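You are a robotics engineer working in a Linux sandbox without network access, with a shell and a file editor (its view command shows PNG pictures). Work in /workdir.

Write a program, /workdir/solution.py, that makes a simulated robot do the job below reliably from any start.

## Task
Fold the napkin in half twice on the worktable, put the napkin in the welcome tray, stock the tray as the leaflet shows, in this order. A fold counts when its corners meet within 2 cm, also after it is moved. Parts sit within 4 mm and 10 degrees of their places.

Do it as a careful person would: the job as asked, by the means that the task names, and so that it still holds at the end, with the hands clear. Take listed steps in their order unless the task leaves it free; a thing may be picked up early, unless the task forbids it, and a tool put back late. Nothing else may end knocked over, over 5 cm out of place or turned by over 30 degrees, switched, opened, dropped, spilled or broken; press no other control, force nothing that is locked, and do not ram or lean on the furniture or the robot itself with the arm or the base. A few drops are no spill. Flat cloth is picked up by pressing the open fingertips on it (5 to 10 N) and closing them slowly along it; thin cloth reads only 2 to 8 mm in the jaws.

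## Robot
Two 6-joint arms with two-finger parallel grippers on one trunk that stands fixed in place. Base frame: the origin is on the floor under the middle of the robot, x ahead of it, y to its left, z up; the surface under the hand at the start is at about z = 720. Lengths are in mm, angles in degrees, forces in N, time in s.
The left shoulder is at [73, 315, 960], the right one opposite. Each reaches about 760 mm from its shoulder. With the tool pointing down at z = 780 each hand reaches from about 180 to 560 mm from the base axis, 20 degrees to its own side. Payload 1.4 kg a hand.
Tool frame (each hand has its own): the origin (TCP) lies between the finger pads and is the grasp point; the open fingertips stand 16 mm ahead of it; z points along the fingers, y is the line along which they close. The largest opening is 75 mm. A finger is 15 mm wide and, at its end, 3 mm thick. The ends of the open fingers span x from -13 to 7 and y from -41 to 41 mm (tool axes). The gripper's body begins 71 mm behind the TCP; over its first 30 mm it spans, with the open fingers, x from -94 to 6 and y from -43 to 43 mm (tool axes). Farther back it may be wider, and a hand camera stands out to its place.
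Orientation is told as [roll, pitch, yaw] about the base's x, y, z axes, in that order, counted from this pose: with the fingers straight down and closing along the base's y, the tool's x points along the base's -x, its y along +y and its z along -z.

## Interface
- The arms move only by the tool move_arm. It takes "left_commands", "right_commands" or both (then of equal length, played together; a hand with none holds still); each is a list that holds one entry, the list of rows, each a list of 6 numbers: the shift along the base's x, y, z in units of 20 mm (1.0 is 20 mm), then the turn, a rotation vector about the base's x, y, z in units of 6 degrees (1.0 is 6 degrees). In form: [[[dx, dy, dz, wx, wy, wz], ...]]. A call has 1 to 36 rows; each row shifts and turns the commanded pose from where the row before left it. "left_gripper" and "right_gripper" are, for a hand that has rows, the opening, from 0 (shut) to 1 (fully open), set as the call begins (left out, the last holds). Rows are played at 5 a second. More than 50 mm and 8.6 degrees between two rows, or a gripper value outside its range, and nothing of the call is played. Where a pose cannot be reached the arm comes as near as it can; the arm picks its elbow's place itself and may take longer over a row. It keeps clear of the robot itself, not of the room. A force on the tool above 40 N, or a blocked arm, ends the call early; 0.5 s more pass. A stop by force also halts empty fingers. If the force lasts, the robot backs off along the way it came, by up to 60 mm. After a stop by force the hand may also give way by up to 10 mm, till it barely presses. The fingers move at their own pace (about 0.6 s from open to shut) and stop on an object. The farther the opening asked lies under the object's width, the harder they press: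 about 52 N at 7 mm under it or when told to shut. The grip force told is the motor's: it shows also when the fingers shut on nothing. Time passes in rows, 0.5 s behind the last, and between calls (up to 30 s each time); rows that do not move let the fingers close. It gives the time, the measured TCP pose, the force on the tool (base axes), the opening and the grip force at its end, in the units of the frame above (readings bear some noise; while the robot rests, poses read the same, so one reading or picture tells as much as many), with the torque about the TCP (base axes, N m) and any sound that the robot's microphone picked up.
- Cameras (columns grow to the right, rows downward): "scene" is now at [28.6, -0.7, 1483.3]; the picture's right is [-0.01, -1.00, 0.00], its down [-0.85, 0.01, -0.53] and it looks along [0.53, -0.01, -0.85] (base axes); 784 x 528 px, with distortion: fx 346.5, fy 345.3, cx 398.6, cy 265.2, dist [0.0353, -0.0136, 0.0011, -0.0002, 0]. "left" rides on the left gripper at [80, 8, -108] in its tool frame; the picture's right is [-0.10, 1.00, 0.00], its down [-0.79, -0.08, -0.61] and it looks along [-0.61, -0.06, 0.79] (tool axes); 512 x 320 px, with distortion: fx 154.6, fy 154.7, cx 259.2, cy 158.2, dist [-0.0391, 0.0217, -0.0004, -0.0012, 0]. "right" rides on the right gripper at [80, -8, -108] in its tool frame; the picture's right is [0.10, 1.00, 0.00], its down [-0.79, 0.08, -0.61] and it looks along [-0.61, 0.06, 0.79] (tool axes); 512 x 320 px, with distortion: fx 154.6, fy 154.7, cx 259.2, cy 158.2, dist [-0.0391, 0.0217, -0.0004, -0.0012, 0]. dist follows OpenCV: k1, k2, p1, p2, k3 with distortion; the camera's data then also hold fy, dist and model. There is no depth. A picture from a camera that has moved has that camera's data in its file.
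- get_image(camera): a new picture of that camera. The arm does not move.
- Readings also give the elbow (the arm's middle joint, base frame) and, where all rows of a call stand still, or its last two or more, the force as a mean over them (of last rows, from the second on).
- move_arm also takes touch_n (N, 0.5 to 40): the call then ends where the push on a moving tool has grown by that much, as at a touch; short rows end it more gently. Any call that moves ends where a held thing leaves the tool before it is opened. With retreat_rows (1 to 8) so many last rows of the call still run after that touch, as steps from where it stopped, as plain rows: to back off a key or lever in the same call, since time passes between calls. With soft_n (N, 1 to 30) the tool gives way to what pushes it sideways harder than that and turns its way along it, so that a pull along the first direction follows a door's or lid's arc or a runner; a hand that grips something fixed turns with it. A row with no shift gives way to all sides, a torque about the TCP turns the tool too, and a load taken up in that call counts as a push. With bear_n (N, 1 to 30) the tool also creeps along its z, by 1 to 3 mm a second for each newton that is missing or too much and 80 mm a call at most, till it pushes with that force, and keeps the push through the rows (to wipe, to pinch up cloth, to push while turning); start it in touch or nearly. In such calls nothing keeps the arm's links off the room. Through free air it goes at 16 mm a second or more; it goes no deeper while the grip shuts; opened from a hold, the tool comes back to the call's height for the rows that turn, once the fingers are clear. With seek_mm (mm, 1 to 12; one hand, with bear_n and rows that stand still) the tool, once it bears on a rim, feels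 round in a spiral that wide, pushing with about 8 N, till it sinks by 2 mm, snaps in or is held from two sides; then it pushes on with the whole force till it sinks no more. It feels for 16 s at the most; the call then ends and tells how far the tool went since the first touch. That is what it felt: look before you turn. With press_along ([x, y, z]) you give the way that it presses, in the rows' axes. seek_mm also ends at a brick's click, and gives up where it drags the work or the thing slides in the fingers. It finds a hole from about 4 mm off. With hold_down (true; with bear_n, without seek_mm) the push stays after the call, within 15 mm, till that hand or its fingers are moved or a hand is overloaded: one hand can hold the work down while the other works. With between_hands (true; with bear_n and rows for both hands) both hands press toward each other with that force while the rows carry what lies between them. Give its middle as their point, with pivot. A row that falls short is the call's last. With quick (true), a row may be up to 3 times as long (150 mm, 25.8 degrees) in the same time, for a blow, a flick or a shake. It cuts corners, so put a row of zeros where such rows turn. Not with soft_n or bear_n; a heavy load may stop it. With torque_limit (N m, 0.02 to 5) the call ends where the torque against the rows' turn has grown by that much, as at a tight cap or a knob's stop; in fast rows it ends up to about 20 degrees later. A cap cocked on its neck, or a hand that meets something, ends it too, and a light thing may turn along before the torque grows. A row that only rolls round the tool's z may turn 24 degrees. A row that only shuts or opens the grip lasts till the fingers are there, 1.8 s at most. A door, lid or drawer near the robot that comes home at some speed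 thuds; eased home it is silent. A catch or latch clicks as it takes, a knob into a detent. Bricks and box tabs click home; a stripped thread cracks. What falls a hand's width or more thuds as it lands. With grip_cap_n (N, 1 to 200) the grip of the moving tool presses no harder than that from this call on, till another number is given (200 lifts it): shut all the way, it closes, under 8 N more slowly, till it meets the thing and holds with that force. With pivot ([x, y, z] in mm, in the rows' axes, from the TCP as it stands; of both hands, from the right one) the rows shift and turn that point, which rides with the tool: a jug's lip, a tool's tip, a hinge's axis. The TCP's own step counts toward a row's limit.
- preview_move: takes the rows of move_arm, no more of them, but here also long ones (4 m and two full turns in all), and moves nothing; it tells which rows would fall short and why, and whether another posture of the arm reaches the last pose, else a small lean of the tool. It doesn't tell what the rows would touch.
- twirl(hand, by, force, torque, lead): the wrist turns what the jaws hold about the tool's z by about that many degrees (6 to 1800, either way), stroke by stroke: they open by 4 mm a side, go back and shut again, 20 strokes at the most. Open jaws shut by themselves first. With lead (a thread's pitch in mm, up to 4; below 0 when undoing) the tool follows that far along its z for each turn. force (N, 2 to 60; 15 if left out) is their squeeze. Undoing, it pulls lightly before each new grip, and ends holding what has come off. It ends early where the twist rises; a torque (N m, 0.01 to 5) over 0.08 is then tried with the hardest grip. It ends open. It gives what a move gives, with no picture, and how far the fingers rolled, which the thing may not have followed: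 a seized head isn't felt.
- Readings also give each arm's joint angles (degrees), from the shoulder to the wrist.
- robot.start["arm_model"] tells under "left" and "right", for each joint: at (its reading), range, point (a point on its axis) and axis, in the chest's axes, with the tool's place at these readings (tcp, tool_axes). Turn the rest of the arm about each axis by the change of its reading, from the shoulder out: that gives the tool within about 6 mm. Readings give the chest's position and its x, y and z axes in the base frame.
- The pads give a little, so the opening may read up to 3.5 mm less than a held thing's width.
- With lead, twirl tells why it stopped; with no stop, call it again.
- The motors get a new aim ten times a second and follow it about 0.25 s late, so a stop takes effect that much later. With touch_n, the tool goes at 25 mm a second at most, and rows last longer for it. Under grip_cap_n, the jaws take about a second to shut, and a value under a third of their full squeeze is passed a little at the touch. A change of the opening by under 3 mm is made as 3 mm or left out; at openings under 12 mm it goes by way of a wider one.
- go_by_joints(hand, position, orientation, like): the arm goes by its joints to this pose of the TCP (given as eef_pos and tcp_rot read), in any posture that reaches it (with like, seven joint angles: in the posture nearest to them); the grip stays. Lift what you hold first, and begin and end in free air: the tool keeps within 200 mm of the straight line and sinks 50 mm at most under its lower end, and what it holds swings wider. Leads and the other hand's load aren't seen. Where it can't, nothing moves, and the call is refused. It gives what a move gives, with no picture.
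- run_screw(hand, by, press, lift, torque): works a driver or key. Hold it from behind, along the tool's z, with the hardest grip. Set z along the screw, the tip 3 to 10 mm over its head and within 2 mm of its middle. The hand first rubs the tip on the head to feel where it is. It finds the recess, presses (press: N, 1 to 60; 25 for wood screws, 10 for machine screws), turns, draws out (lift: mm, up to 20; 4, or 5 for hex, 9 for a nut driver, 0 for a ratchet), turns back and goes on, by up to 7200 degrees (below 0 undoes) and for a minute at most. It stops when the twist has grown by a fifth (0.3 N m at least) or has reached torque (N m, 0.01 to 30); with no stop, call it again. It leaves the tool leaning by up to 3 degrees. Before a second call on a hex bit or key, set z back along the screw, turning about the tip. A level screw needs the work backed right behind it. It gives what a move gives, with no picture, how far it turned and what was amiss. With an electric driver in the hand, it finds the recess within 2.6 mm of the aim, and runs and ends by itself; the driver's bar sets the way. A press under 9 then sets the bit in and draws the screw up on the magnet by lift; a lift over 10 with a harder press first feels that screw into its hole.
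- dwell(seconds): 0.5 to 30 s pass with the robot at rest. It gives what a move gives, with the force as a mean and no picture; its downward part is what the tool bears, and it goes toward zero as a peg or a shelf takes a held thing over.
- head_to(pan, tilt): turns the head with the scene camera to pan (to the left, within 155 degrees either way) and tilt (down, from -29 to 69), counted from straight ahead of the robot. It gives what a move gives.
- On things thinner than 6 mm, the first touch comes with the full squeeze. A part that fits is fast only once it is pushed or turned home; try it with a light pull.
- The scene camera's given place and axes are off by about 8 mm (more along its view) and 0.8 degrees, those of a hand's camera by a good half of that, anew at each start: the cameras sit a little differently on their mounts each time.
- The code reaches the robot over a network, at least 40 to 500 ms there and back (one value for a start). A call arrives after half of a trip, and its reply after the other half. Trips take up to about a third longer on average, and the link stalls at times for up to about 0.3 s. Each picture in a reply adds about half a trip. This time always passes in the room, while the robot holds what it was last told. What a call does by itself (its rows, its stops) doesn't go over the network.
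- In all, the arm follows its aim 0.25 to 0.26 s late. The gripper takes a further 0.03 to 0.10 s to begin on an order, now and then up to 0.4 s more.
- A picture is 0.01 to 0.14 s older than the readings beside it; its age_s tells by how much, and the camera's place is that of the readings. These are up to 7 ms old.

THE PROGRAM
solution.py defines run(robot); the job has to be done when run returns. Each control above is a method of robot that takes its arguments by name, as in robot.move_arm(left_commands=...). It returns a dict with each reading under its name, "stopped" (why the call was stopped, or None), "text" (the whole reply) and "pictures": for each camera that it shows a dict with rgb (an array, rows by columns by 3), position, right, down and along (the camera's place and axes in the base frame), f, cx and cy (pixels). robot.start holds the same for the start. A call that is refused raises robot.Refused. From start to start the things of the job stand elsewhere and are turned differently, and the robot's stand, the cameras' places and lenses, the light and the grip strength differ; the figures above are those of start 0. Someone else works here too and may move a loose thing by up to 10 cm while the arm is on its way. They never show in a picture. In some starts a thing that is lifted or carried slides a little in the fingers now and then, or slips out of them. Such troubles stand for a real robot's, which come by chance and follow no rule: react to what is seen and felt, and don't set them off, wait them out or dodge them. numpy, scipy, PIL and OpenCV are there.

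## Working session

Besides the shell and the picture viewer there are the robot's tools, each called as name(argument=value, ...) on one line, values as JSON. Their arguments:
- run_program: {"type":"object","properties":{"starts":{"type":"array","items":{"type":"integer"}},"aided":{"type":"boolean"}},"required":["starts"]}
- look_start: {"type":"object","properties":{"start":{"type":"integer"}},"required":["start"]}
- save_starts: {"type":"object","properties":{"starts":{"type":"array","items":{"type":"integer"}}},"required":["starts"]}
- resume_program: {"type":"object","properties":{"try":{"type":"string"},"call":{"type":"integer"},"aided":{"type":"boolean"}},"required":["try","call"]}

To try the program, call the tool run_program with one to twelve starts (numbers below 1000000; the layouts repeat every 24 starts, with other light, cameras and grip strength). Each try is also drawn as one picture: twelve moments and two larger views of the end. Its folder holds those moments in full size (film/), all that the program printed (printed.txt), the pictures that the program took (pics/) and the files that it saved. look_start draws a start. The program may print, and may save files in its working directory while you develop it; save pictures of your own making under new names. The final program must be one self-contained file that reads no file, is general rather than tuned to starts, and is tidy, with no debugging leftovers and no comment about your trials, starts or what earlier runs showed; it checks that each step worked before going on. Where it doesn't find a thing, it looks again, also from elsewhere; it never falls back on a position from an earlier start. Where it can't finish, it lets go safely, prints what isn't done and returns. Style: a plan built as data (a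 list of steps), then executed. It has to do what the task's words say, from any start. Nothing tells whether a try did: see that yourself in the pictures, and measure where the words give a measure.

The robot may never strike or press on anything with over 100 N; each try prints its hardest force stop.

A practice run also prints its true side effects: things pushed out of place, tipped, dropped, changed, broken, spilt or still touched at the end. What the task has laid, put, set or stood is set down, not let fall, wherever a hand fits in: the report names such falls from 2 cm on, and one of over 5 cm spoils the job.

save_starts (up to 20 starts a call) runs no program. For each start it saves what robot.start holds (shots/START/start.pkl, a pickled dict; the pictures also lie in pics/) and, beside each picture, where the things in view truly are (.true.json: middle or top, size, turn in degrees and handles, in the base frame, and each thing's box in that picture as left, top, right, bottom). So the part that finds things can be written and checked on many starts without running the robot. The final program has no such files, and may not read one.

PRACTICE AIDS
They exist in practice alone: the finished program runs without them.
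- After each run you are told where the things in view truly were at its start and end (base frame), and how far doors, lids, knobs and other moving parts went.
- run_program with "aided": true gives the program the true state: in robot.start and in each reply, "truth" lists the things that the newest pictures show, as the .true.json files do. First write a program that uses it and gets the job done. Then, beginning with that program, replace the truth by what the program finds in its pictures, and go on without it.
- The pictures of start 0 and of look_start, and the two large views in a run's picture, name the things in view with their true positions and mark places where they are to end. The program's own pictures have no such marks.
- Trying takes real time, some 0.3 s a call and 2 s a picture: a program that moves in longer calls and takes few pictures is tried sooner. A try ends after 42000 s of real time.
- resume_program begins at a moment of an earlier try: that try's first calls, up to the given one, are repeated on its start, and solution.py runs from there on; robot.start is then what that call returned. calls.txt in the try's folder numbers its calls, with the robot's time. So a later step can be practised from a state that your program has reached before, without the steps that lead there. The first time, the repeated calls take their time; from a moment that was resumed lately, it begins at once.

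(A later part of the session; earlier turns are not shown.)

```bash
cd /workdir/dev; sed -n 312,385p src/m_napkin.py; cat src/g_cloth.py
```

```text
    def two_hand_spreads(self, cloth, best_spin):
        """Lays that take the napkin by the ends of a hem and draw it out with that hem in front, turned by about `best_spin`."""
        choices = []
        for merit, start, end in cloth.hems()[:8] if cloth.area > 0.3 * NAPKIN ** 2 else cloth.far_sides():
            if min(start.hold[0][0], end.hold[0][0]) > self.table.low[0] + 15:
                merit -= 250 * (self.was_held(start) and self.was_held(end))
                for side, bends in ((1, (end, start)), (-1, (start, end))):
                    spin = abs(wrap(90 * side - bearing(end.point - start.point)))
                    if spin < 125:
                        weight = np.interp(cloth.area / NAPKIN ** 2, [0.5, 0.8], [0.2, 1.2]) + best_spin / 45
                        choices.append((merit - weight * abs(spin - best_spin) - 10 * side, side, bends))
        for _, side, bends in sorted(choices, key=lambda choice: -choice[0])[:14]:
            wishes = {arm: Pinch(*bend.hold) for arm, bend in zip(self.arms, bends)}
            pinches = self.is_new(wishes) and self.choose_pinches(wishes, 80)
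            for place in self.free_places()[:3] if pinches else []:
                end = place + side * (HALF - 8) * X
                if side > 0 and self.dips()[0] > 0:
                    yield self.plan_lay(pinches, self.over_edge(end, NAPKIN - 14, 130), Y, NAPKIN - 8)
                yield self.plan_lay(pinches, self.long_slope(end, side * X, NAPKIN - 14), Y, NAPKIN - 8)

    def is_new(self, wishes):
        """Whether these pinches differ from those that have failed since the napkin last moved."""
        return not any(failed.keys() == wishes.keys() and all(norm(failed[arm].point - wish.point) < 12 for arm, wish in wishes.items())
                       for failed in self.failures)

    def one_hand_spreads(self, cloth):
        """Lays that take the napkin by a sharp tip and draw it out along the diagonal."""
        bends = [bend for bend in cloth.bends() if bend.hold[0][0] > self.table.low[0] + 15]
        for bend in sorted(bends, key=lambda bend: bend.angle - 60 * cloth.squareness(bend) + 80 * self.was_held(bend))[:4]:
            for arm in sorted(self.arms, key=lambda arm: -arm.side * bend.point[1]):
                wishes = {arm: Pinch(*bend.hold)}
                pinches = self.is_new(wishes) and self.choose_pinches(wishes, 80)
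                way = heading(45 * arm.side)
                for place in self.free_places()[:3] if pinches else []:
                    yield self.plan_lay(pinches, self.long_slope(place + 160 * way, way, 1.15 * NAPKIN), Y)

    def spreads(self, cloth, stale):
        """Lays that take folds out of the napkin. They differ as the count of `stale` ones, which did no good, rises."""
        if self.layers == 2:
            yield from self.unfold_strip(cloth)
        if self.layers == 4:
            yield from self.unfold_packet(cloth)
        if stale > 3:
            yield from self.one_hand_spreads(cloth)
        yield from self.two_hand_spreads(cloth, 90 * (stale == 2 and cloth.area > 0.8 * NAPKIN ** 2))
        yield from self.one_hand_spreads(cloth)
        yield from self.unfold_packet(cloth)

    def spread(self):
        """Hangs the napkin and lays it down till it lies open, at least once."""
        best, stale, cloth = 0, 0, self.see_cloth()
        while self.handlings < MOST_HANDLINGS:
            try:
                self.lay(self.planned(functools.partial(self.spreads, cloth, stale), cloth.middle, 'the napkin offers no place to take it by'))
                self.layers = 1
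            except Trouble as trouble:
                HOOK('trouble', trouble)
                self.handlings += 1
            cloth = self.see_cloth()
            if self.lies_open():
                return
            best, stale = (cloth.area, 0) if cloth.area > best + 2000 or stale > 3 else (best, stale + 1)
        raise Trouble('the napkin does not come to lie open')

    def planned(self, plans, place, complaint):
        """The first of the plans. If there is none, parts are taken away from a place till there is."""
        for _ in range(3):
            with contextlib.suppress(Trouble):
                return first(plans(), complaint)
            if not any(norm(part.middle - place) < 330 for part in self.loose):
                break
            self.make_room(place)
            self.see_cloth()
        return first(plans(), complaint)
# ---------------------------------------------------------------- seeing the napkin

NAPKIN = 291.5
CHECK = 27.3


@dataclass
class Bend:
    """A convex bend of an outline: its point, the ways along the outline from it, and its angle."""
    point: np.ndarray
    ahead: np.ndarray
    behind: np.ndarray
    angle: float
    index: int

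    @property
    def inward(self):
        return heading(bearing(self.ahead) + self.angle / 2)

    @property
    def hold(self):
        """Where to pinch it, and the hand's yaw."""
        inset = np.clip(19 / np.tan(np.radians(self.angle / 2)), 15, 38)
        return self.point + inset * self.inward, bearing(self.inward)


@dataclass
class Cloth:
    """The napkin's outline on the table, counter-clockwise, a point every two millimetres.

    `weave` holds, for each point, four times the direction of the checks beside it as a complex number.
    """
    outline: np.ndarray
    weave: np.ndarray
    mask: np.ndarray
    points: np.ndarray = None
    redness: np.ndarray = None

    def phase(self, point, across):
        """How far a point lies beyond the middle of the nearest red stripe, counted along `across`."""
        d = self.points - point
        weights = np.exp(-(d @ across / 20) ** 2 / 2 - (d @ np.cross(Z, across) / 25) ** 2 / 2)
        return -np.angle((weights * self.redness) @ np.exp(2j * np.pi * (d @ across) / CHECK)) * CHECK / (2 * np.pi)

    def on_border(self, points, across):
        """The points moved along `across` onto the nearest border between a red and a white stripe."""
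        phases = np.array([self.phase(point, across) for point in points])
        border = np.sign(np.sin(2 * np.pi * phases / CHECK).sum()) * CHECK / 4
        return [point + wrap(border - phase, CHECK) * across for point, phase in zip(points, phases)]

    @property
    def area(self):
        return cv2.contourArea(self.outline[:, :2].astype(np.float32))

    @property
    def middle(self):
        m = cv2.moments(self.outline[:, :2].astype(np.float32))
        return np.array([m['m10'] / m['m00'], m['m01'] / m['m00'], TABLE_Z])

    def corners(self):
        """The corners of the four straight sides that fit the outline best: near right, far right, far left, near left."""
        box = cv2.boxPoints(cv2.minAreaRect(self.outline[:, :2].astype(np.float32))).astype(float)
        box = np.c_[box, np.full(4, TABLE_Z)]
        box = box[np.argsort([bearing(p - box.mean(0)) for p in box])]
        sides, tangents = [], np.roll(self.outline, -2, axis=0) - np.roll(self.outline, 2, axis=0)
        for a, b in zip(box, np.roll(box, -1, axis=0)):
            u = unit(b - a)
            n = np.cross(Z, u)
            s, d = (self.outline - a) @ u, (self.outline - a) @ n
            near = (np.abs(s / norm(b - a) - 0.5) < 0.42) & (d < 0.4 * np.abs((box - a) @ n).max()) & (tangents @ u > 6.5)
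            slope, offset = np.polyfit(s[near], d[near], 1) if near.sum() > 5 else (0, 0)
            sides.append((a + offset * n, u + slope * n))
        return np.array([p + u * np.linalg.lstsq(np.c_[u, -v], q - p, rcond=None)[0][0]
                         for (p, u), (q, v) in zip(sides[-1:] + sides[:-1], sides)])

    def sides(self):
        """The lengths of the right, far, left and near side."""
        corners = self.corners()
        return np.linalg.norm(np.roll(corners, -1, axis=0) - corners, axis=1)

    def bends(self):
        n = 14
        ahead, behind = (np.roll(self.outline, k, axis=0) - self.outline for k in (-n, n))
        angles = np.degrees(np.arctan2(np.cross(ahead, behind)[:, 2], (ahead * behind).sum(1))) % 360
        bends = []
        for i in np.flatnonzero((angles == ndimage.minimum_filter1d(angles, 2 * n + 1, mode='wrap')) & (angles < 165)):
            sides = [self.outline.take(i + way * np.arange(4, 24), axis=0, mode='wrap') for way in (1, -1)]
            u, v = (unit(side[10:].mean(0) - side[:10].mean(0)) for side in sides)
            along = np.linalg.lstsq(np.c_[u, -v], sides[1].mean(0) - sides[0].mean(0), rcond=None)[0][0]
            tip = sides[0].mean(0) + along * u - self.outline[i]
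            bends.append(Bend(self.outline[i] + unit(tip) * min(norm(tip), 6), u, v, (bearing(v) - bearing(u)) % 360, i))
        return [bend for bend in bends if bend.angle < 165]

    def alignment(self, indices, way):
        """How well the checks beside these points of the outline follow a direction, from -1 to 1."""
        return (self.weave.take(indices, mode='wrap') * np.exp(-4j * np.radians(bearing(way)))).real.mean()

    def squareness(self, bend):
        """How much a bend looks like one of the napkin's own corners, from 0 to 1."""
        steps = np.arange(4, 24)
        aligned = min(self.alignment(bend.index + steps, bend.ahead), self.alignment(bend.index - steps, bend.behind))
        return np.clip(aligned / 0.6, 0, 1) * np.clip((35 - abs(bend.angle - 88)) / 20, 0, 1)

    def hems(self):
        """Stretches of the outline between two bends as (merit, start, end). Long, straight ones along the checks are best."""
        found = []
        for a, b in itertools.permutations(self.bends(), 2):
            chord = b.point - a.point
            part = np.arange(a.index, a.index + (b.index - a.index) % len(self.outline)) % len(self.outline)
            if 110 < norm(chord) < 1.25 * NAPKIN and 2 * len(part) < 1.5 * norm(chord):
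                off = np.abs((self.outline[part] - a.point) @ np.cross(Z, unit(chord)))
                merit = norm(chord) * (0.3 + 0.7 * self.alignment(part, chord)) - 2.5 * off.mean()
                merit += sum(50 * self.squareness(bend) - 0.4 * max(bend.angle - 100, 0) for bend in (a, b))
                found.append((merit - 3 * max(norm(chord) - NAPKIN - 14, 0), a, b))
        return sorted(found, key=lambda hem: -hem[0])

    def far_sides(self):
        """For a heap: pairs of bends, far enough apart for two hands, as (merit, right, left). The farthest are best."""
        return [(2 * (a.point[0] + b.point[0]), a, b) for a, b in itertools.permutations(self.bends(), 2)
                if b.point[1] - a.point[1] > 105]


def stripe_phase(view, hidden_by, point, across):
    """How far a point of flat cloth lies beyond the middle of the nearest red stripe in a hand's picture."""
    s, d = np.meshgrid(np.arange(-1.5 * CHECK, 1.5 * CHECK + 0.1, 0.5), np.arange(-14, 15.0))
    uv = view.project(point + s[..., None] * across + d[..., None] * np.cross(Z, across))
    L, shown = logs(sample(view.rgb, uv)), sample(hidden_by.astype(np.float32), uv) < 0.01
    waves = np.stack([np.ones_like(s), np.cos(2 * np.pi * s / CHECK), np.sin(2 * np.pi * s / CHECK)], -1)
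    _, cos, sin = np.linalg.lstsq(waves[shown], (L[..., 0] - L[..., 1])[shown], rcond=None)[0]
    HOOK('stripes', math.hypot(cos, sin), sample(view.rgb, uv) * shown[..., None], view)
    if math.hypot(cos, sin) < 0.03:
        raise Trouble('the napkin is not where it was seen')
    return -math.atan2(sin, cos) * CHECK / (2 * np.pi)


def find_cloth(view, table, ignored, height):
    """The largest patch of red and white checks on the table, outside the `ignored` cells; None if there is none."""
    points = table.points + (height - TABLE_Z) * Z
    uv = view.project(points)
    L = logs(sample(view.rgb.astype(np.float32), uv))
    red, yellow = blur(L[..., 0] - L[..., 1], 0.5), blur(L[..., 1] - L[..., 2], 0.6)
    wood = table.known & view.shows(uv)
    paler = np.median(yellow[wood]) - yellow
    pale = (paler > 0.165) & (L.max(-1) > 3.7) & view.shows(uv) & ~ignored
    checks = shrink(pale & (red > np.median(red[wood]) + 0.3), 1)
    count, labels, stats, _ = cv2.connectedComponentsWithStats(shrink(grow(pale & grow(checks, 15), 1), 2).astype(np.uint8))
    if count < 2 or stats[1:, 4].max() * CELL ** 2 < 6000:
        return None
    core = ndimage.binary_fill_holes(grow(labels == 1 + stats[1:, 4].argmax(), 2) & pale)
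    around = grow(core, 12) & ~grow(core, 6) & ~pale & ~ignored
    white = shrink(core, 1) & (red < local_mean(red, shrink(core, 1), 6))
    level = local_mean(yellow, around, 8)
    share = (level - yellow) / np.maximum(level - local_mean(yellow, white, 6), 0.1)
    mask = ndimage.binary_fill_holes(shrink(core, 2) | grow(core, 5) & (share > 0.5) & ~ignored)
    mask = grow(shrink(mask, 1), 1)
    fine = cv2.resize(blur(mask, 0.8), None, fx=2, fy=2) > 0.5
    contour = max(cv2.findContours(fine.astype(np.uint8), cv2.RETR_EXTERNAL, cv2.CHAIN_APPROX_NONE)[0], key=len)[:, 0]
    line = table.low + (contour[:, ::-1] - 0.5) * CELL / 2
    line = ndimage.gaussian_filter1d(line, 1.5, axis=0, mode='wrap')
    if cv2.contourArea(line.astype(np.float32), True) < 0:
        line = line[::-1]
    marks = np.r_[0, np.cumsum(np.linalg.norm(np.diff(line, axis=0), axis=1))]
    line = resampled(line, marks, np.arange(0, marks[-1], 2))
    cells = tuple(np.clip((line - table.low) / CELL, 0, np.array(mask.shape) - 1).astype(int).T)
    inner = shrink(mask, 1)
    pattern = (red - local_mean(red, inner, 5)) * inner
    ways, power = np.arange(0, 180, 15), []
    for way in ways:
        phase = points @ heading(way) * 2 * np.pi / CHECK
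        power.append(blur(blur(pattern * np.cos(phase), 6) ** 2 + blur(pattern * np.sin(phase), 6) ** 2, 4)[cells])
    weave = np.exp(4j * np.radians(ways)) @ power / (np.sum(power, axis=0) + 1e-9)
    weave /= np.abs(weave) + 0.15
    return Cloth(np.c_[line, np.full(len(line), TABLE_Z)], weave, mask, table.points[inner], pattern[inner])
```

```bash
cd /workdir/dev; cat src/k_hands.py; cat src/d_room.py
```

```text
# ---------------------------------------------------------------- moving about

# The point of the shut fingers that touches the table.
NIB = np.array([5.0, 0.0, 13.0])
TRAVEL_Z = 880.0
ARM_GAP = 24.0
HEAD_POSES = [(0, 58), (0, 53), (-8, 60), (8, 60)]


def nib_of(pose):
    return pose[0] + pose[1] @ NIB


def by_nib(point, R):
    return point - R @ NIB, R


class Worker:
    """The robot at its table: pictures, and ways through the room."""

    def __init__(self, robot):
        self.body = Body(robot)
        self.left, self.right = self.arms = self.body.arms
        self.head = self.table = self.tray = self.board = self.leaflet = self.cloth = None
        self.wanted, self.loose, self.seated = [], [], {}

    @property
    def parts(self):
        return self.loose + [Part(kind, Tray.seat(self.tray.rack, pocket)) for pocket, kind in self.seated.items()]

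    def things(self, but=None):
        return [solid for thing in [self.tray, self.board, self.leaflet] + self.parts if thing is not but for solid in thing.solids()]

    def solids(self, but=None):
        return furniture(self.table) + self.things(but) if self.tray else []

    def floor(self, points):
        return np.maximum(self.board.floor(points), self.tray.floor(points))

    def covered(self, eye):
        """The cells of the map that the large things hide from a point."""
        return grow(hidden(eye, self.table, [self.tray.hull] + self.board.solids() + self.leaflet.solids()), 3)

    def other(self, arm):
        return self.right if arm is self.left else self.left

    def room(self, arm, q, opening):
        """How far an arm is from the things around it, and all of it but the fingers from the table."""
        middles, radii = arm.shape(q, opening)
        return min(clearance((middles, radii), self.solids()), (middles[:, 2] - radii)[2 * len(FINGER):].min() - TABLE_Z)

    def leaned(self, arm, point, R, margin=7.0, least=-30, room=-1e3, opening=30.0):
        """The pose with the nib at a point, leaned outward from `R` as little as reach and room allow."""
        axis = np.cross(unit(flat(point) - arm.chain.base), Z)
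        for lean in sorted(range(least, 90, 5), key=abs):
            pose = by_nib(point, turn(np.radians(lean) * axis) @ R)
            q = arm.joints(pose, margin=margin)
            if q is not None and (room < 0 or self.room(arm, q, opening) > room):
                return pose
        raise Trouble(f'the {arm.name} hand cannot reach {point.round()}')

    @staticmethod
    def gap(poses, opening):
        """How far hands at these poses are from each other."""
        shapes = [arm.shape(arm.joints(pose, margin=1), opening) for arm, pose in poses.items()]
        return gap_between(*shapes) if len(shapes) > 1 else np.inf

    def raised(self, arm, pose, by):
        for margin, room in ((5.0, 10.0), (3.0, -1e3)):
            with contextlib.suppress(Trouble):
                return self.leaned(arm, nib_of(pose) + by * Z, pose[1], margin, room=room)
        q = arm.joints(pose, -5)
        return arm.to_true(arm.chain.pose(arm.chain.nearest(arm.to_read(shifted(pose, by * Z)), arm.q if q is None else q)))

    def tracks_apart(self, tracks):
        """Whether the arms keep clear of each other when they follow these tracks together."""
        shapes = []
        for arm in self.arms:
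            track = tracks.get(arm, np.array([arm.q, arm.q]))
            marks = arm.effort(track, 40)
            shapes.append([arm.shape(q, arm.opening) for q in resampled(track, marks, np.linspace(0, marks[-1], 16))])
        gaps = [gap_between(*two) for two in zip(*shapes)]
        return min(gaps) > min(ARM_GAP + 12, gaps[0], gaps[-1]) - 4

    def way_over(self, arm, goal, aside):
        """A joint track to a pose, over everything that stands on the table, that comes in from `aside` mm to the arm's side."""
        ends = [arm.pose, goal] + [self.leaned(arm, nib_of(goal) + aside * arm.side * Y, goal[1], 3.0)] * (aside > 0)
        for extra in (0, 40, 80, 130, 180):
            start, end, *beside = [self.raised(arm, pose, max(TRAVEL_Z + extra - nib_of(pose)[2], 0)) for pose in ends]
            over = arm.along_joints(*[arm.joints(pose, margin=1) for pose in (start, *beside, end)])
            if min(clearance(arm.shape(q, FULL_OPENING), self.solids()) for q in over[min(2, len(over) - 1)::2]) > 12:
                break
        down = [arm.joints(blend(end, goal, t), margin=1) for t in (0.5, 1)]
        return arm.along_joints(*over[1:], *[q for q in down if q is not None])

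    def part_hands(self):
        """Moves the hands apart, one at a time, where they block each other."""
        for arm, attempt in itertools.product(self.arms, range(3)):
            other, moves = self.other(arm), []
            for way in map(unit, itertools.product((-1, 0, 1), (0, arm.side), (0, 1))):
                pose = shifted(arm.pose, 35 * way)
                q = arm.joints(pose)
                if q is not None and way.any() and clearance(arm.shape(q, arm.opening), self.solids()) > 3:
                    moves.append((gap_between(arm.shape(q, arm.opening), other.shape(other.q, other.opening)), q))
            for _, q in sorted(moves, key=lambda move: -move[0])[:5]:
                if not self.body.play({arm: arm.along_joints(q)}, pace=15):
                    break

    def travel(self, goals, grips=None):
        try:
            self.go_over(goals, grips)
        except Trouble:
            self.part_hands()
            self.go_over(goals, grips)

    def go_over(self, goals, grips):
        """Takes hands to poses by their joints."""
        low = [arm for arm in goals if nib_of(arm.pose)[2] < TRAVEL_Z - 15]
        if low:
            self.body.move({arm: [self.raised(arm, arm.pose, TRAVEL_Z - nib_of(arm.pose)[2])] for arm in low}, rest=0)
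        for aside in (0, 80, 160):
            tracks = {arm: self.way_over(arm, goal, aside) for arm, goal in goals.items()}
            if self.tracks_apart(tracks):
                return self.body.follow(tracks, pace=40, grips=grips)
            for a, b in itertools.permutations(goals, 2):
                if self.tracks_apart({a: tracks[a]}) and self.tracks_apart({a: tracks[a][[-1, -1]], b: tracks[b]}):
                    for arm in (a, b):
                        self.body.follow({arm: tracks[arm]}, pace=40, grips=grips)
                    return None
        self.body.move({arm: [self.leaned(arm, nib_of(arm.pose) + 120 * arm.side * Y, arm.pose[1], 3.0)] for arm in goals})
        self.body.follow({arm: self.way_over(arm, goal, 160) for arm, goal in goals.items()}, pace=40, grips=grips)

    @staticmethod
    def parking(*arms):
        """The goals that take hands out of the head's view of the table."""
        goals = {arm: (np.array([150, arm.side * 555, 1000.0]), tool(arm.side * 70, 10)) for arm in arms}
        return {arm: goal for arm, goal in goals.items() if norm(goal[0] - arm.pose[0]) > 40}

    def park(self):
        if self.parking(*self.arms):
            self.travel(self.parking(*self.arms))

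    def overview(self):
        return self.body.picture('scene').placed(self.head.p, self.head.R)

    def look(self, arm):
        return self.body.look(arm, self.table, self.covered(arm.view_from(arm.pose, arm.camera).p))

    def glance(self, arm):
        """A hand's picture as seen from where the hand is believed to be."""
        return arm.view_from(arm.pose, self.body.picture(arm.name))

    def survey(self, kinds):
        """Maps the table, finds the things on it, and lets the arms learn where they truly are."""
        self.wanted = list(kinds)
        self.park()
        for (pan, tilt), slack in itertools.product(HEAD_POSES, (80, 50, 120)):
            try:
                self.body.call('head_to', pan=pan, tilt=tilt)
                self.head, middle = level_on_table(self.body.picture('scene'), slack)
                self.table = TableMap(middle)
                self.table.add(self.head, self.table.known)
                self.find_large_things(self.head)
                break
            except Trouble as trouble:
                complaint = trouble
        else:
            raise complaint
        self.table.known &= ~self.covered(self.head.p)
        self.observe()
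        middle = self.cloth.middle if self.cloth else np.r_[self.table.low[0] + 200, 0, 0]
        for back, aside, heights, yaw in ((90, 135, [900], 25), (40, 135, [890], -10), (100, 125, [800, 840, 890], -20)):
            goals = {}
            for arm, z in itertools.product(self.arms, heights):
                if arm not in goals or self.room(arm, arm.joints(goals[arm]), FULL_OPENING) < 25:
                    goals[arm] = self.leaned(arm, at_height(middle + [-back, arm.side * aside, 0], z), tool(-arm.side * yaw))
            self.travel(goals)
            for arm in self.arms:
                self.look(arm)

    def find_large_things(self, view):
        behind = np.any([np.zeros(view.rgb.shape[:2], bool)] + [part.pixels(view) for part in self.parts], axis=0)
        leaflet = Leaflet.find(Votes(view, self.table), self.table, self.leaflet, behind)
        votes = Votes(view, self.table, ignored=silhouette(view, leaflet.solids()))
        self.leaflet, self.board, self.tray = leaflet, Board.find(votes, self.table, self.board, behind), Tray.find(votes, self.table, self.tray, behind)

    def observe(self):
        """Parks the hands and brings what is known of the things up to date with a head picture."""
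        self.park()
        view = self.overview()
        self.find_large_things(view)
        self.table.add(view, self.covered(view.p))
        self.cloth = self.cloth_in(view)
        ignored = grow(silhouette(view, self.leaflet.solids()), 1)
        for part in self.parts[len(self.loose):]:
            ignored |= grow(part.pixels(view), 1)
        if self.cloth:
            ignored |= grow(cv2.fillPoly(np.zeros(ignored.shape, np.uint8), [np.round(view.project(self.cloth.outline)).astype(np.int32)], 1), 2)
        felt, known = grow(silhouette(view, self.board.solids()), 1), self.loose
        for mask in (ignored | silhouette(view, [self.tray.hull]), ignored):
            self.loose = find_parts(Votes(view, self.table, 22, mask, felt), self.table, self.floor, self.wanted, known)
            if self.cloth and self.tray.hull.distance(self.cloth.middle) > 0 or all(part.score > SURE / 2 for part in self.loose):
                break
        self.cloth = self.cloth_in(view)

    def cloth_in(self, view):
        ignored = grow(hidden(view.p, self.table, self.things(self.tray)), 1)
        cloth = find_cloth(view, self.table, ignored, TABLE_Z + 3)
        return find_cloth(view, self.table, ignored, BED_Z + 3) if cloth and self.tray.hull.distance(cloth.middle + Z) < 0 else cloth
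# ---------------------------------------------------------------- solids and clearances


@dataclass
class Solid:
    """A box, or a cylinder along its own z."""
    centre: np.ndarray
    axes: np.ndarray
    half: np.ndarray
    round: bool = False

    def distance(self, points):
        c = np.abs((points - self.centre) @ self.axes)
        d = np.stack([np.hypot(c[..., 0], c[..., 1]), c[..., 2]], -1) - self.half[1:] if self.round else c - self.half
        return np.linalg.norm(np.maximum(d, 0), axis=-1) + np.minimum(d.max(-1), 0)

    def corners(self):
        return self.centre + (np.array(list(itertools.product((-1, 1), repeat=3))) * self.half) @ self.axes.T


def block(low, high):
    return Solid((np.array(low) + high) / 2, np.eye(3), (np.array(high) - low) / 2)


def furniture(table):
    """The robot's platform and the cabinets beside the table."""
    (near, right), (_, left) = table.low, table.high
    return [block([-300, -430, 600], [186, 430, 872]),
            block([near + 255, left - 10, 600], [1500, 1500, 885]), block([near + 255, -1500, 600], [1500, right + 10, 885])]


def clearance(spheres, solids):
    middles, radii = spheres
    return min([(solid.distance(middles) - radii).min() for solid in solids], default=1e3)


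def gap_between(a, b):
    return (np.linalg.norm(a[0][:, None] - b[0][None], axis=-1) - a[1][:, None] - b[1][None]).min()


def hidden(eye, table, solids):
    """The cells of the map that solids hide from a point above."""
    mask = np.zeros(table.known.shape, np.uint8)
    for solid in solids:
        d = np.minimum(solid.corners() - eye, [np.inf, np.inf, -20])
        cells = ((eye + d * (TABLE_Z - eye[2]) / d[:, 2:])[:, :2] - table.low) / CELL
        cv2.fillConvexPoly(mask, cv2.convexHull(np.round(cells[:, ::-1]).astype(np.int32)), 1)
    return mask > 0
```

```bash
cd /workdir/dev; cat src/c_arms.py
```

```text
# ---------------------------------------------------------------- the arms

FULL_OPENING = 75.0
TIP = 16.0
SHORT = 'a hand fell short of its way'
# A joint stops this far short of its command, held by friction.
SLACK = np.radians([0.33, 1.12, 0.88, 0.7, 0.56, 0.62])
# In small steps: how far it stops short after turning back, how far it slips on when it does not,
# and the scatter of both.
SLACK_BACK = np.radians([0.24, 1.04, 0.82, 0.62, 0.55, 0.55])
SLIP = np.radians([0.02, 0.03, 0.17, 0.14, 0.08, 0.15])
SCATTER_BACK = np.radians([0.11, 0.33, 0.28, 0.2, 0.14, 0.16])
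SCATTER_ON = np.radians([0.11, 0.15, 0.2, 0.2, 0.16, 0.15])
# How far a joint gives way, in radians for a newton millimetre.
GIVE = np.radians([0.72, 0.72, 0.72, 3.0, 3.2, 3.0]) / 1000
# The outlines of the two fingertips in the right hand's picture, in pixels from their apexes,
# and where such an apex is on the tool.
TIP_OUTLINES = [np.array([[-1, 4.3], [-3.2, 4.6], [-6.8, 8.1], [-17.2, 20], [-27.7, 28], [-1.1, 28], [-0.2, 20], [-0.2, 4.6]]),
                np.array([[1.3, 4.3], [-0.5, 4.6], [-1.8, 8.3], [-3.2, 12.3], [-3.6, 28], [23.3, 28], [15.3, 20], [3.1, 4.6]])]
TIP_APEXES = np.array([[8.4, -38.8, 17.8], [8.4, 38.8, 17.8]])
# Spheres (x, y, z, radius) in the tool's frame: a shut finger, and the rest of the hand with its camera.
FINGER = np.array([[x, r, z, r] for z, back, r in ((14, 2, 2), (7, -8, 2.3), (0, -14, 2.8), (-10, -22, 3.5), (-20, -29, 4.5),
                                                  (-32, -38, 6), (-46, -58, 8), (-60, -80, 11))
                   for x in np.linspace(back, 7 - r, int((7 - back) / (2 * r + 3)) + 2)])
HAND = np.array([[x, y, -87, 17] for x in (-78, -44, -10) for y in (-28, 0, 28)]
                + [[-44, 0, -125, 40], [-66, 0, -166, 42], [-22, 0, -166, 42], [-44, 0, -205, 45]]
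                + [[25, 0, -135, 12], [55, 0, -125, 12], [86, 0, -116, 21]])


def find_tip(image, outline, expected):
    """The pixel of a fingertip's apex, dark before a bright ground, and how well it matches."""
    apex = np.array([27 if outline[:, 0].mean() < 0 else 16, 4])
    shape = np.zeros((30 * 8, 44 * 8), np.uint8)
    cv2.fillPoly(shape, [np.round((outline + apex + 0.5) * 8 - 0.5).astype(np.int32)], 255)
    shape = blur(cv2.resize(shape, (44, 30), interpolation=cv2.INTER_AREA), 0.9)
    u, v = np.round(expected - apex - 14).astype(int)
    score = cv2.matchTemplate(-np.clip(image[v:v + 58, u:u + 72], 70, 160), shape, cv2.TM_CCOEFF_NORMED)
    _, top, _, at = cv2.minMaxLoc(cv2.resize(score, None, fx=10, fy=10, interpolation=cv2.INTER_CUBIC))
    return np.array([u, v]) + apex + (np.array(at) - 4.5) / 10, top


class Arm:
    """One arm: its readings, and what the pictures have taught about where it truly is."""

    def __init__(self, name, start):
        self.name, self.side = name, (1 if name == 'left' else -1)
        self.chain = Chain(start['arm_model'][name], np.array(start['chest position']))
        self.update(start)
        self.lag = np.zeros(6)
        camera = View(start['pictures'][name])
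        p, R = self.read
        self.camera = camera.placed(R.T @ (camera.p - p), R.T @ camera.R)
        self.mount = np.zeros(3)
        self.backdrops, self.tips = [], [(None, 0.0)] * 2
        self.fixes = []
        self.weights = None
        self.hold = None

    def update(self, reply):
        roll, pitch, yaw = reply[self.name + '_tcp_rot']
        self.read = np.array(reply[self.name + '_eef_pos'], float), tool(yaw, -pitch, roll)
        q = np.radians(reply[self.name + '_joint angles'])[JOINTS]
        exact = self.chain.solve(self.read, -3)
        self.q = exact if exact is not None and np.abs(exact - q).max() < 0.01 else q
        self.opening = reply[self.name + '_opening']
        self.squeeze = reply[self.name + '_finger_force']
        self.force = np.array(reply[self.name + '_contact_force'], float)

    def fit_mount(self, rgb):
        """Shifts the camera on the tool so that the open fingertips are where its pictures show them."""
        self.backdrops.append(rgb[..., 0].astype(np.float32))
        images = self.backdrops[-1], np.percentile(self.backdrops, 85, axis=0).astype(np.float32)
        outlines = TIP_OUTLINES if self.side < 0 else [o * [-1, 1] for o in TIP_OUTLINES[::-1]]
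        for i, expected in enumerate(self.camera.project(TIP_APEXES)):
            found = [find_tip(image, outlines[i], expected) for image in images]
            self.tips[i] = max(found + [self.tips[i]], key=lambda tip: tip[1])
        if self.tip_match > 0.8:
            tips = np.array([uv for uv, _ in self.tips])
            self.mount = least_squares(lambda m: np.r_[(self.camera.moved(m).project(TIP_APEXES) - tips).ravel() / 0.3, m / 5],
                                       np.zeros(3)).x
            self.weights = None

    @property
    def tip_match(self):
        return min(match for _, match in self.tips)

    def _features(self, pose):
        return np.concatenate([pose[0] / 220, pose[1][:, 2] / 0.9, pose[1][:, 0] / 2.0])

    def _plane(self, pose):
        return turn(np.radians(bearing(pose[0] - self.chain.base)) * Z)

    @staticmethod
    def _kernel(a, b):
        d = ((a[:, None] - b[None]) ** 2).sum(-1)
        parts = np.stack([np.ones_like(d), np.exp(-d / 2), np.exp(-d / 0.08)])
        spread = np.array([[6, 7, 0.8]] * 3 + [np.radians([3.5, 1.0, 0.12])] * 3)
        return np.tensordot(spread ** 2, parts, 1)

    def _learn(self):
        """Gaussian-process regression of the true pose's offset from the read one."""
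        fixes, offsets, noise = self.fixes[-80:], [], []
        for age, (read, seen, spread) in enumerate(fixes[::-1]):
            R = seen.R @ self.camera.R.T
            lever = -R @ (self.camera.p + self.mount)
            S = self._plane(read).T
            offsets.append(np.r_[S @ (seen.p + lever - read[0]), S @ turn_of(R @ read[1].T)])
            T = np.block([[S, S @ np.cross(np.eye(3), lever).T], [np.zeros((3, 3)), S]])
            stale = np.r_[[1.0] * 3, np.radians([0.15] * 3)] * min(age, 1)
            noise.append(np.diag(T @ spread @ T.T) * (1 if age else 0.3) + stale ** 2)
        self.places = np.array([self._features(read) for read, _, _ in fixes[::-1]])
        K = self._kernel(self.places, self.places)
        self.weights = np.array([np.linalg.solve(K[k] + np.diag(np.array(noise)[:, k]), np.array(offsets)[:, k])
                                 for k in range(6)])

    def _offset(self, read):
        if not self.fixes:
            return np.zeros(3), np.eye(3)
        if self.weights is None:
            self._learn()
        e = (self._kernel(self._features(read)[None], self.places)[:, 0] * self.weights).sum(1)
        S = self._plane(read)
        return S @ e[:3], turn(S @ e[3:])

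    def to_true(self, read):
        shift, spin = self._offset(read)
        return read[0] + shift, spin @ read[1]

    def to_read(self, pose):
        read = pose
        for _ in range(3):
            shift, spin = self._offset(read)
            read = pose[0] - shift, spin.T @ pose[1]
        return read

    @property
    def pose(self):
        return self.to_true(self.read)

    def joints(self, pose, margin=3.0):
        return self.chain.solve(self.to_read(pose), margin)

    def view_from(self, pose, view):
        return view.placed(pose[0] + pose[1] @ (self.camera.p + self.mount), pose[1] @ self.camera.R)

    def shape(self, q, opening):
        """Spheres that fill the hand and the forearm: their middles and radii."""
        read_p, read_R, P, A = self.chain.frames(q)
        p, R = self.to_true((read_p, read_R))
        fingers = FINGER + [0, opening / 2, 0, 0]
        hand = np.vstack([fingers, fingers * [1, -1, 1, 1], HAND])
        bend = P[3] + 0.73 * turn(0.24 * A[2]) @ (P[2] - P[3])
        links = [*np.linspace(P[3], bend, 5), (bend + P[2]) / 2, P[2], P[4], P[4] + 30 * unit(P[4] - P[5])]
        return np.vstack([p + hand[:, :3] @ R.T, links]), np.r_[hand[:, 3], 45, 40, 40, 40, 50, 50, 50, 36, 36]

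    def own_pixels(self):
        """Where the hand shows in its camera's picture."""
        camera, fingers = self.camera.moved(self.mount), FINGER + [0, self.opening / 2, 0, 0]
        mask = np.zeros(camera.rgb.shape[:2], np.uint8)
        for spheres in (fingers, fingers * [1, -1, 1, 1], HAND[:9]):
            points = spheres[:, None, :3] + spheres[:, None, 3:] * np.vstack([np.eye(3), -np.eye(3)])
            cv2.fillConvexPoly(mask, cv2.convexHull(np.round(camera.project(points.reshape(-1, 3))).astype(np.int32)), 1)
        return mask > 0

    def along_line(self, *poses):
        """The joints' track for straight moves through the poses."""
        track, a = [self.q], self.pose
        for b in poses:
            n = int(max(norm(b[0] - a[0]) / 20, angle_between(a[1], b[1]) / 6)) + 1
            for t in np.arange(1, n + 1) / n:
                q = self.joints(blend(a, b, t), 4.0 if t < 1 else 1.0)
                if q is not None:
                    track.extend(np.linspace(track[-1], q, int(np.abs(q - track[-1]).max() / 0.2) + 2)[1:])
            if q is None:
                raise Trouble(f'the {self.name} hand cannot reach {b[0].round()}')
            a = b
        return np.array(track)

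    def along_joints(self, *stops):
        """The joints' track for even turns through the given joint angles."""
        track = [self.q]
        for q in stops:
            track.extend(np.linspace(track[-1], q, int(np.abs(q - track[-1]).max() / 0.08) + 2)[1:])
        return np.array(track)

    def effort(self, track, pace):
        """For each point of a track, the rows that it takes to get there."""
        poses = [self.chain.pose(q) for q in track]
        steps = [max(norm(b[0] - a[0]) / pace, angle_between(a[1], b[1]) / min(6.0, 0.3 * pace), 1e-6)
                 for a, b in zip(poses, poses[1:])]
        return np.r_[0, np.cumsum(steps)]

    def commands(self, track, pressing, bear):
        """The joint commands that make the joints follow a track in spite of their friction, with the force `bear` on the way."""
        lead = self.lag if pressing else np.clip(self.lag - self.strain(track[0], bear), -1.35 * SLACK, 1.35 * SLACK)
        held, commands = track[0].copy(), [track[0] + self.lag]
        for q in track[1:]:
            moving = np.abs(q - held) > np.radians(0.04)
            way = np.sign(q - held)
            lead = np.where(moving & (way * lead < 0.7 * SLACK), way * SLACK, lead)
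            held = np.where(moving, q, held)
            commands.append(np.clip(q + lead + self.strain(q, bear), self.chain.low + 0.004, self.chain.high - 0.004))
        return np.array(commands)

    def strain(self, q, force):
        """How far the joint commands must lead for the tool to push with a force."""
        if force is None:
            return 0.0
        at, _, P, A = self.chain.frames(q)
        return GIVE * (np.cross(A, at - P) @ force)

    def fine_command(self, goal, stiffness):
        """The joint command for a last small correction. Only joints that do more good than harm take part."""
        p, R = self.to_read(goal)
        at, Rat, P, A = self.chain.frames(self.q)
        J = np.vstack([np.cross(A, at - P).T, A.T]) * stiffness[:, None]
        e = np.r_[p - at, turn_of(R @ Rat.T)] * stiffness
        choices = []
        for used in itertools.product((False, True), repeat=6):
            K = J * used
            step = np.linalg.solve(K.T @ K + 300 * np.eye(6), K.T @ e)
            onward = step * self.lag > 0.6 * SLACK_BACK * np.abs(step)
            scatter = K * np.where(onward, SCATTER_ON, SCATTER_BACK)
            choices.append((norm(e - K @ step) ** 2 + 0.7 * (scatter ** 2).sum(), step, onward))
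        _, step, onward = min(choices, key=lambda c: c[0])
        way = np.sign(step)
        back = way * (SLACK_BACK + 0.5 * np.clip(way * self.lag + SLACK_BACK, -0.006, 0.002))
        lead = np.where(onward, self.lag - way * np.minimum(SLIP, 0.5 * np.abs(step)), back)
        return self.q + step + np.where(step == 0, self.lag, lead)


def resampled(track, marks, at):
    return np.array([np.interp(at, marks, column) for column in track.T]).T


def rows_between(poses):
    return np.array([np.r_[(b[0] - a[0]) / 20, np.degrees(turn_of(b[1] @ a[1].T)) / 6] for a, b in zip(poses, poses[1:])])


class Body:
    """The robot: moves in true poses, and pictures with their true cameras."""

    def __init__(self, robot):
        self.robot = robot
        self.left, self.right = Arm('left', robot.start), Arm('right', robot.start)
        self.arms = (self.left, self.right)

    def call(self, control, **arguments):
        try:
            reply = getattr(self.robot, control)(**arguments)
        except self.robot.Refused as refusal:
            raise Trouble(f'{control} was refused: {refusal}')
        if 'left_eef_pos' in reply:
            for arm in self.arms:
                arm.update(reply)
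        return reply

    def picture(self, camera):
        return View(self.call('get_image', camera=camera)['pictures'][camera])

    def play(self, tracks, pace=35.0, rest=1, grips=None, push=None, bear=None, pressing=False, loaded=False, **options):
        """Plays joint tracks together, at about `pace` mm a row. Returns why they ended early, if they did.

        The forces in `push` are built up in the rows of `rest`. With `pressing` a push that the hands already exert is kept.
        `loaded` hands may be held back by what they touch.
        """
        efforts = {arm: arm.effort(track, pace) for arm, track in tracks.items()}
        n = int(np.ceil(1.2 * max(e[-1] for e in efforts.values())))
        t = np.linspace(0, 1, n + 1)
        t = np.r_[t - 0.1 * np.sin(2 * np.pi * t) * min(1, 6 / n), np.ones(rest)]
        paths = {arm: resampled(track, efforts[arm], t * efforts[arm][-1]) for arm, track in tracks.items()}
        commands = {arm: arm.commands(path, pressing, bear) for arm, path in paths.items()}
        if push is not None:
            for arm, c in commands.items():
                c[-rest:] += np.linspace(0, 1, rest + 1)[1:, None] * arm.strain(tracks[arm][-1], push[arm])
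        while True:
            rows = {arm: rows_between([arm.chain.pose(q) for q in c]) for arm, c in commands.items()}
            too_long = np.flatnonzero(np.any([(np.linalg.norm(r[:, :3], axis=1) > 2.4) | (np.linalg.norm(r[:, 3:], axis=1) > 1.4)
                                              for r in rows.values()], axis=0))
            if not len(too_long):
                break
            commands = {arm: np.insert(c, too_long + 1, (c[too_long] + c[too_long + 1]) / 2, axis=0) for arm, c in commands.items()}
        count = len(next(iter(rows.values())))
        for part in np.array_split(np.arange(count), (count + 35) // 36):
            arguments = {arm.name + '_commands': [r[part].tolist()] for arm, r in rows.items()}
            arguments.update({arm.name + '_gripper': float(np.clip(g / FULL_OPENING, 0, 1)) for arm, g in (grips or {}).items() if arm in tracks})
            reply = self.call('move_arm', **arguments, **options)
            if reply['stopped'] or 'out of reach' in reply['text']:
                for arm in tracks:
                    arm.lag = np.zeros(6)
                return reply['stopped'] or SHORT
        for arm in tracks:
            arm.lag = commands[arm][-1] - arm.q
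            if not pressing and not loaded and bear is None:
                steps = np.diff(paths[arm][max(n - 4, 0):n + 1], axis=0)
                last = steps.sum(0)
                sure = (np.abs(last) > np.radians(1.0)) & (np.abs(steps).sum(0) < 1.01 * np.abs(last))
                give = np.radians(0.3)
                middle, half = np.where(sure, np.sign(last) * SLACK, 0), np.where(sure, give, SLACK + give)
                arm.lag = np.clip(arm.lag, middle - half, middle + half)
        return None

    def follow(self, tracks, **options):
        """Plays joint tracks that have to run to about their end."""
        for _ in range(3):
            why = self.play(tracks, **options)
            if why != SHORT:
                break
            if all(norm(arm.chain.pose(track[-1])[0] - arm.read[0]) < 25 for arm, track in tracks.items()):
                return
            passed = {arm: min(np.abs(track - arm.q).max(1).argmin() + 1, len(track) - 1) for arm, track in tracks.items()}
            tracks = {arm: arm.along_joints(*track[passed[arm]:]) for arm, track in tracks.items()}
        if why:
            raise Trouble(why)

    def move(self, ways, **options):
        """Straight moves through poses, for one arm or both."""
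        self.follow({arm: arm.along_line(*poses) for arm, poses in ways.items()}, **options)

    def settle(self, goals, within=1.0, rounds=4, upright=0.5, degrees=1.5):
        """Small moves until the hands are at their goals. `upright` weighs errors in height."""
        stiffness = np.r_[1, 1, upright, [np.degrees(within / degrees)] * 3]
        for _ in range(rounds):
            errors = {arm: np.r_[goal[0] - arm.pose[0], turn_of(goal[1] @ arm.pose[1].T)] * stiffness
                      for arm, goal in goals.items()}
            commands = {arm: arm.fine_command(goals[arm], stiffness) for arm, e in errors.items()
                        if max(norm(e[:3]), norm(e[3:])) > within}
            arguments = {}
            for arm, command in commands.items():
                path = np.linspace(arm.q + arm.lag, command, 3)
                if np.abs(path[-1] - path[0]).max() > 1e-4:
                    rows = rows_between([arm.chain.pose(q) for q in path[[0, 1, 2, 2]]])
                    arguments[arm.name + '_commands'] = [rows.tolist()]
            if not arguments:
                return
            stopped = self.call('move_arm', **arguments)['stopped']
            for arm, command in commands.items():
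                arm.lag = np.zeros(6) if stopped else np.clip(command - arm.q, -2 * SLACK, 2 * SLACK)

    def grip(self, openings, rows=2, **options):
        arguments = {}
        for arm, opening in openings.items():
            arguments[arm.name + '_commands'] = [[[0.0] * 6] * rows]
            arguments[arm.name + '_gripper'] = float(np.clip(opening / FULL_OPENING, 0, 1))
        return self.call('move_arm', **arguments, **options)

    def bear_down(self, arm, force, rows, **options):
        """Lets a hand sink till it pushes with a force."""
        reply = self.call('move_arm', **{arm.name + '_commands': [[[0.0] * 6] * rows]}, bear_n=force, press_along=[0, 0, -1], **options)
        arm.lag = np.zeros(6)
        return reply

    def look(self, arm, table, covered):
        """A hand's picture with its true camera. Its match with the map teaches the arm where it is."""
        given = self.picture(arm.name)
        R = given.R @ arm.camera.R.T
        read = given.p - R @ arm.camera.p, R
        if arm.opening > FULL_OPENING - 0.5 and len(arm.backdrops) < 16:
            arm.fit_mount(given.rgb)
        guess = arm.view_from(arm.to_true(read), given)
        settled = len(arm.fixes) > 2
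        view, fit, spread = table.locate(guess, covered, not arm.fixes)
        if arm.fixes and fit < 0.6:
            view, fit, spread = max((view, fit, spread), table.locate(guess, covered, True), key=lambda match: match[1])
        close = norm(view.p - guess.p) < 25 and angle_between(view.R, guess.R) < 3
        self.last_fit = fit, view, guess, spread
        if fit > 0.62 and (close or not settled or fit > 0.8):
            arm.fixes.append((read, view, spread * (0.3 / (1.1 - fit)) ** -2))
            arm.weights = None
        return arm.view_from(arm.to_true(read), given)
```

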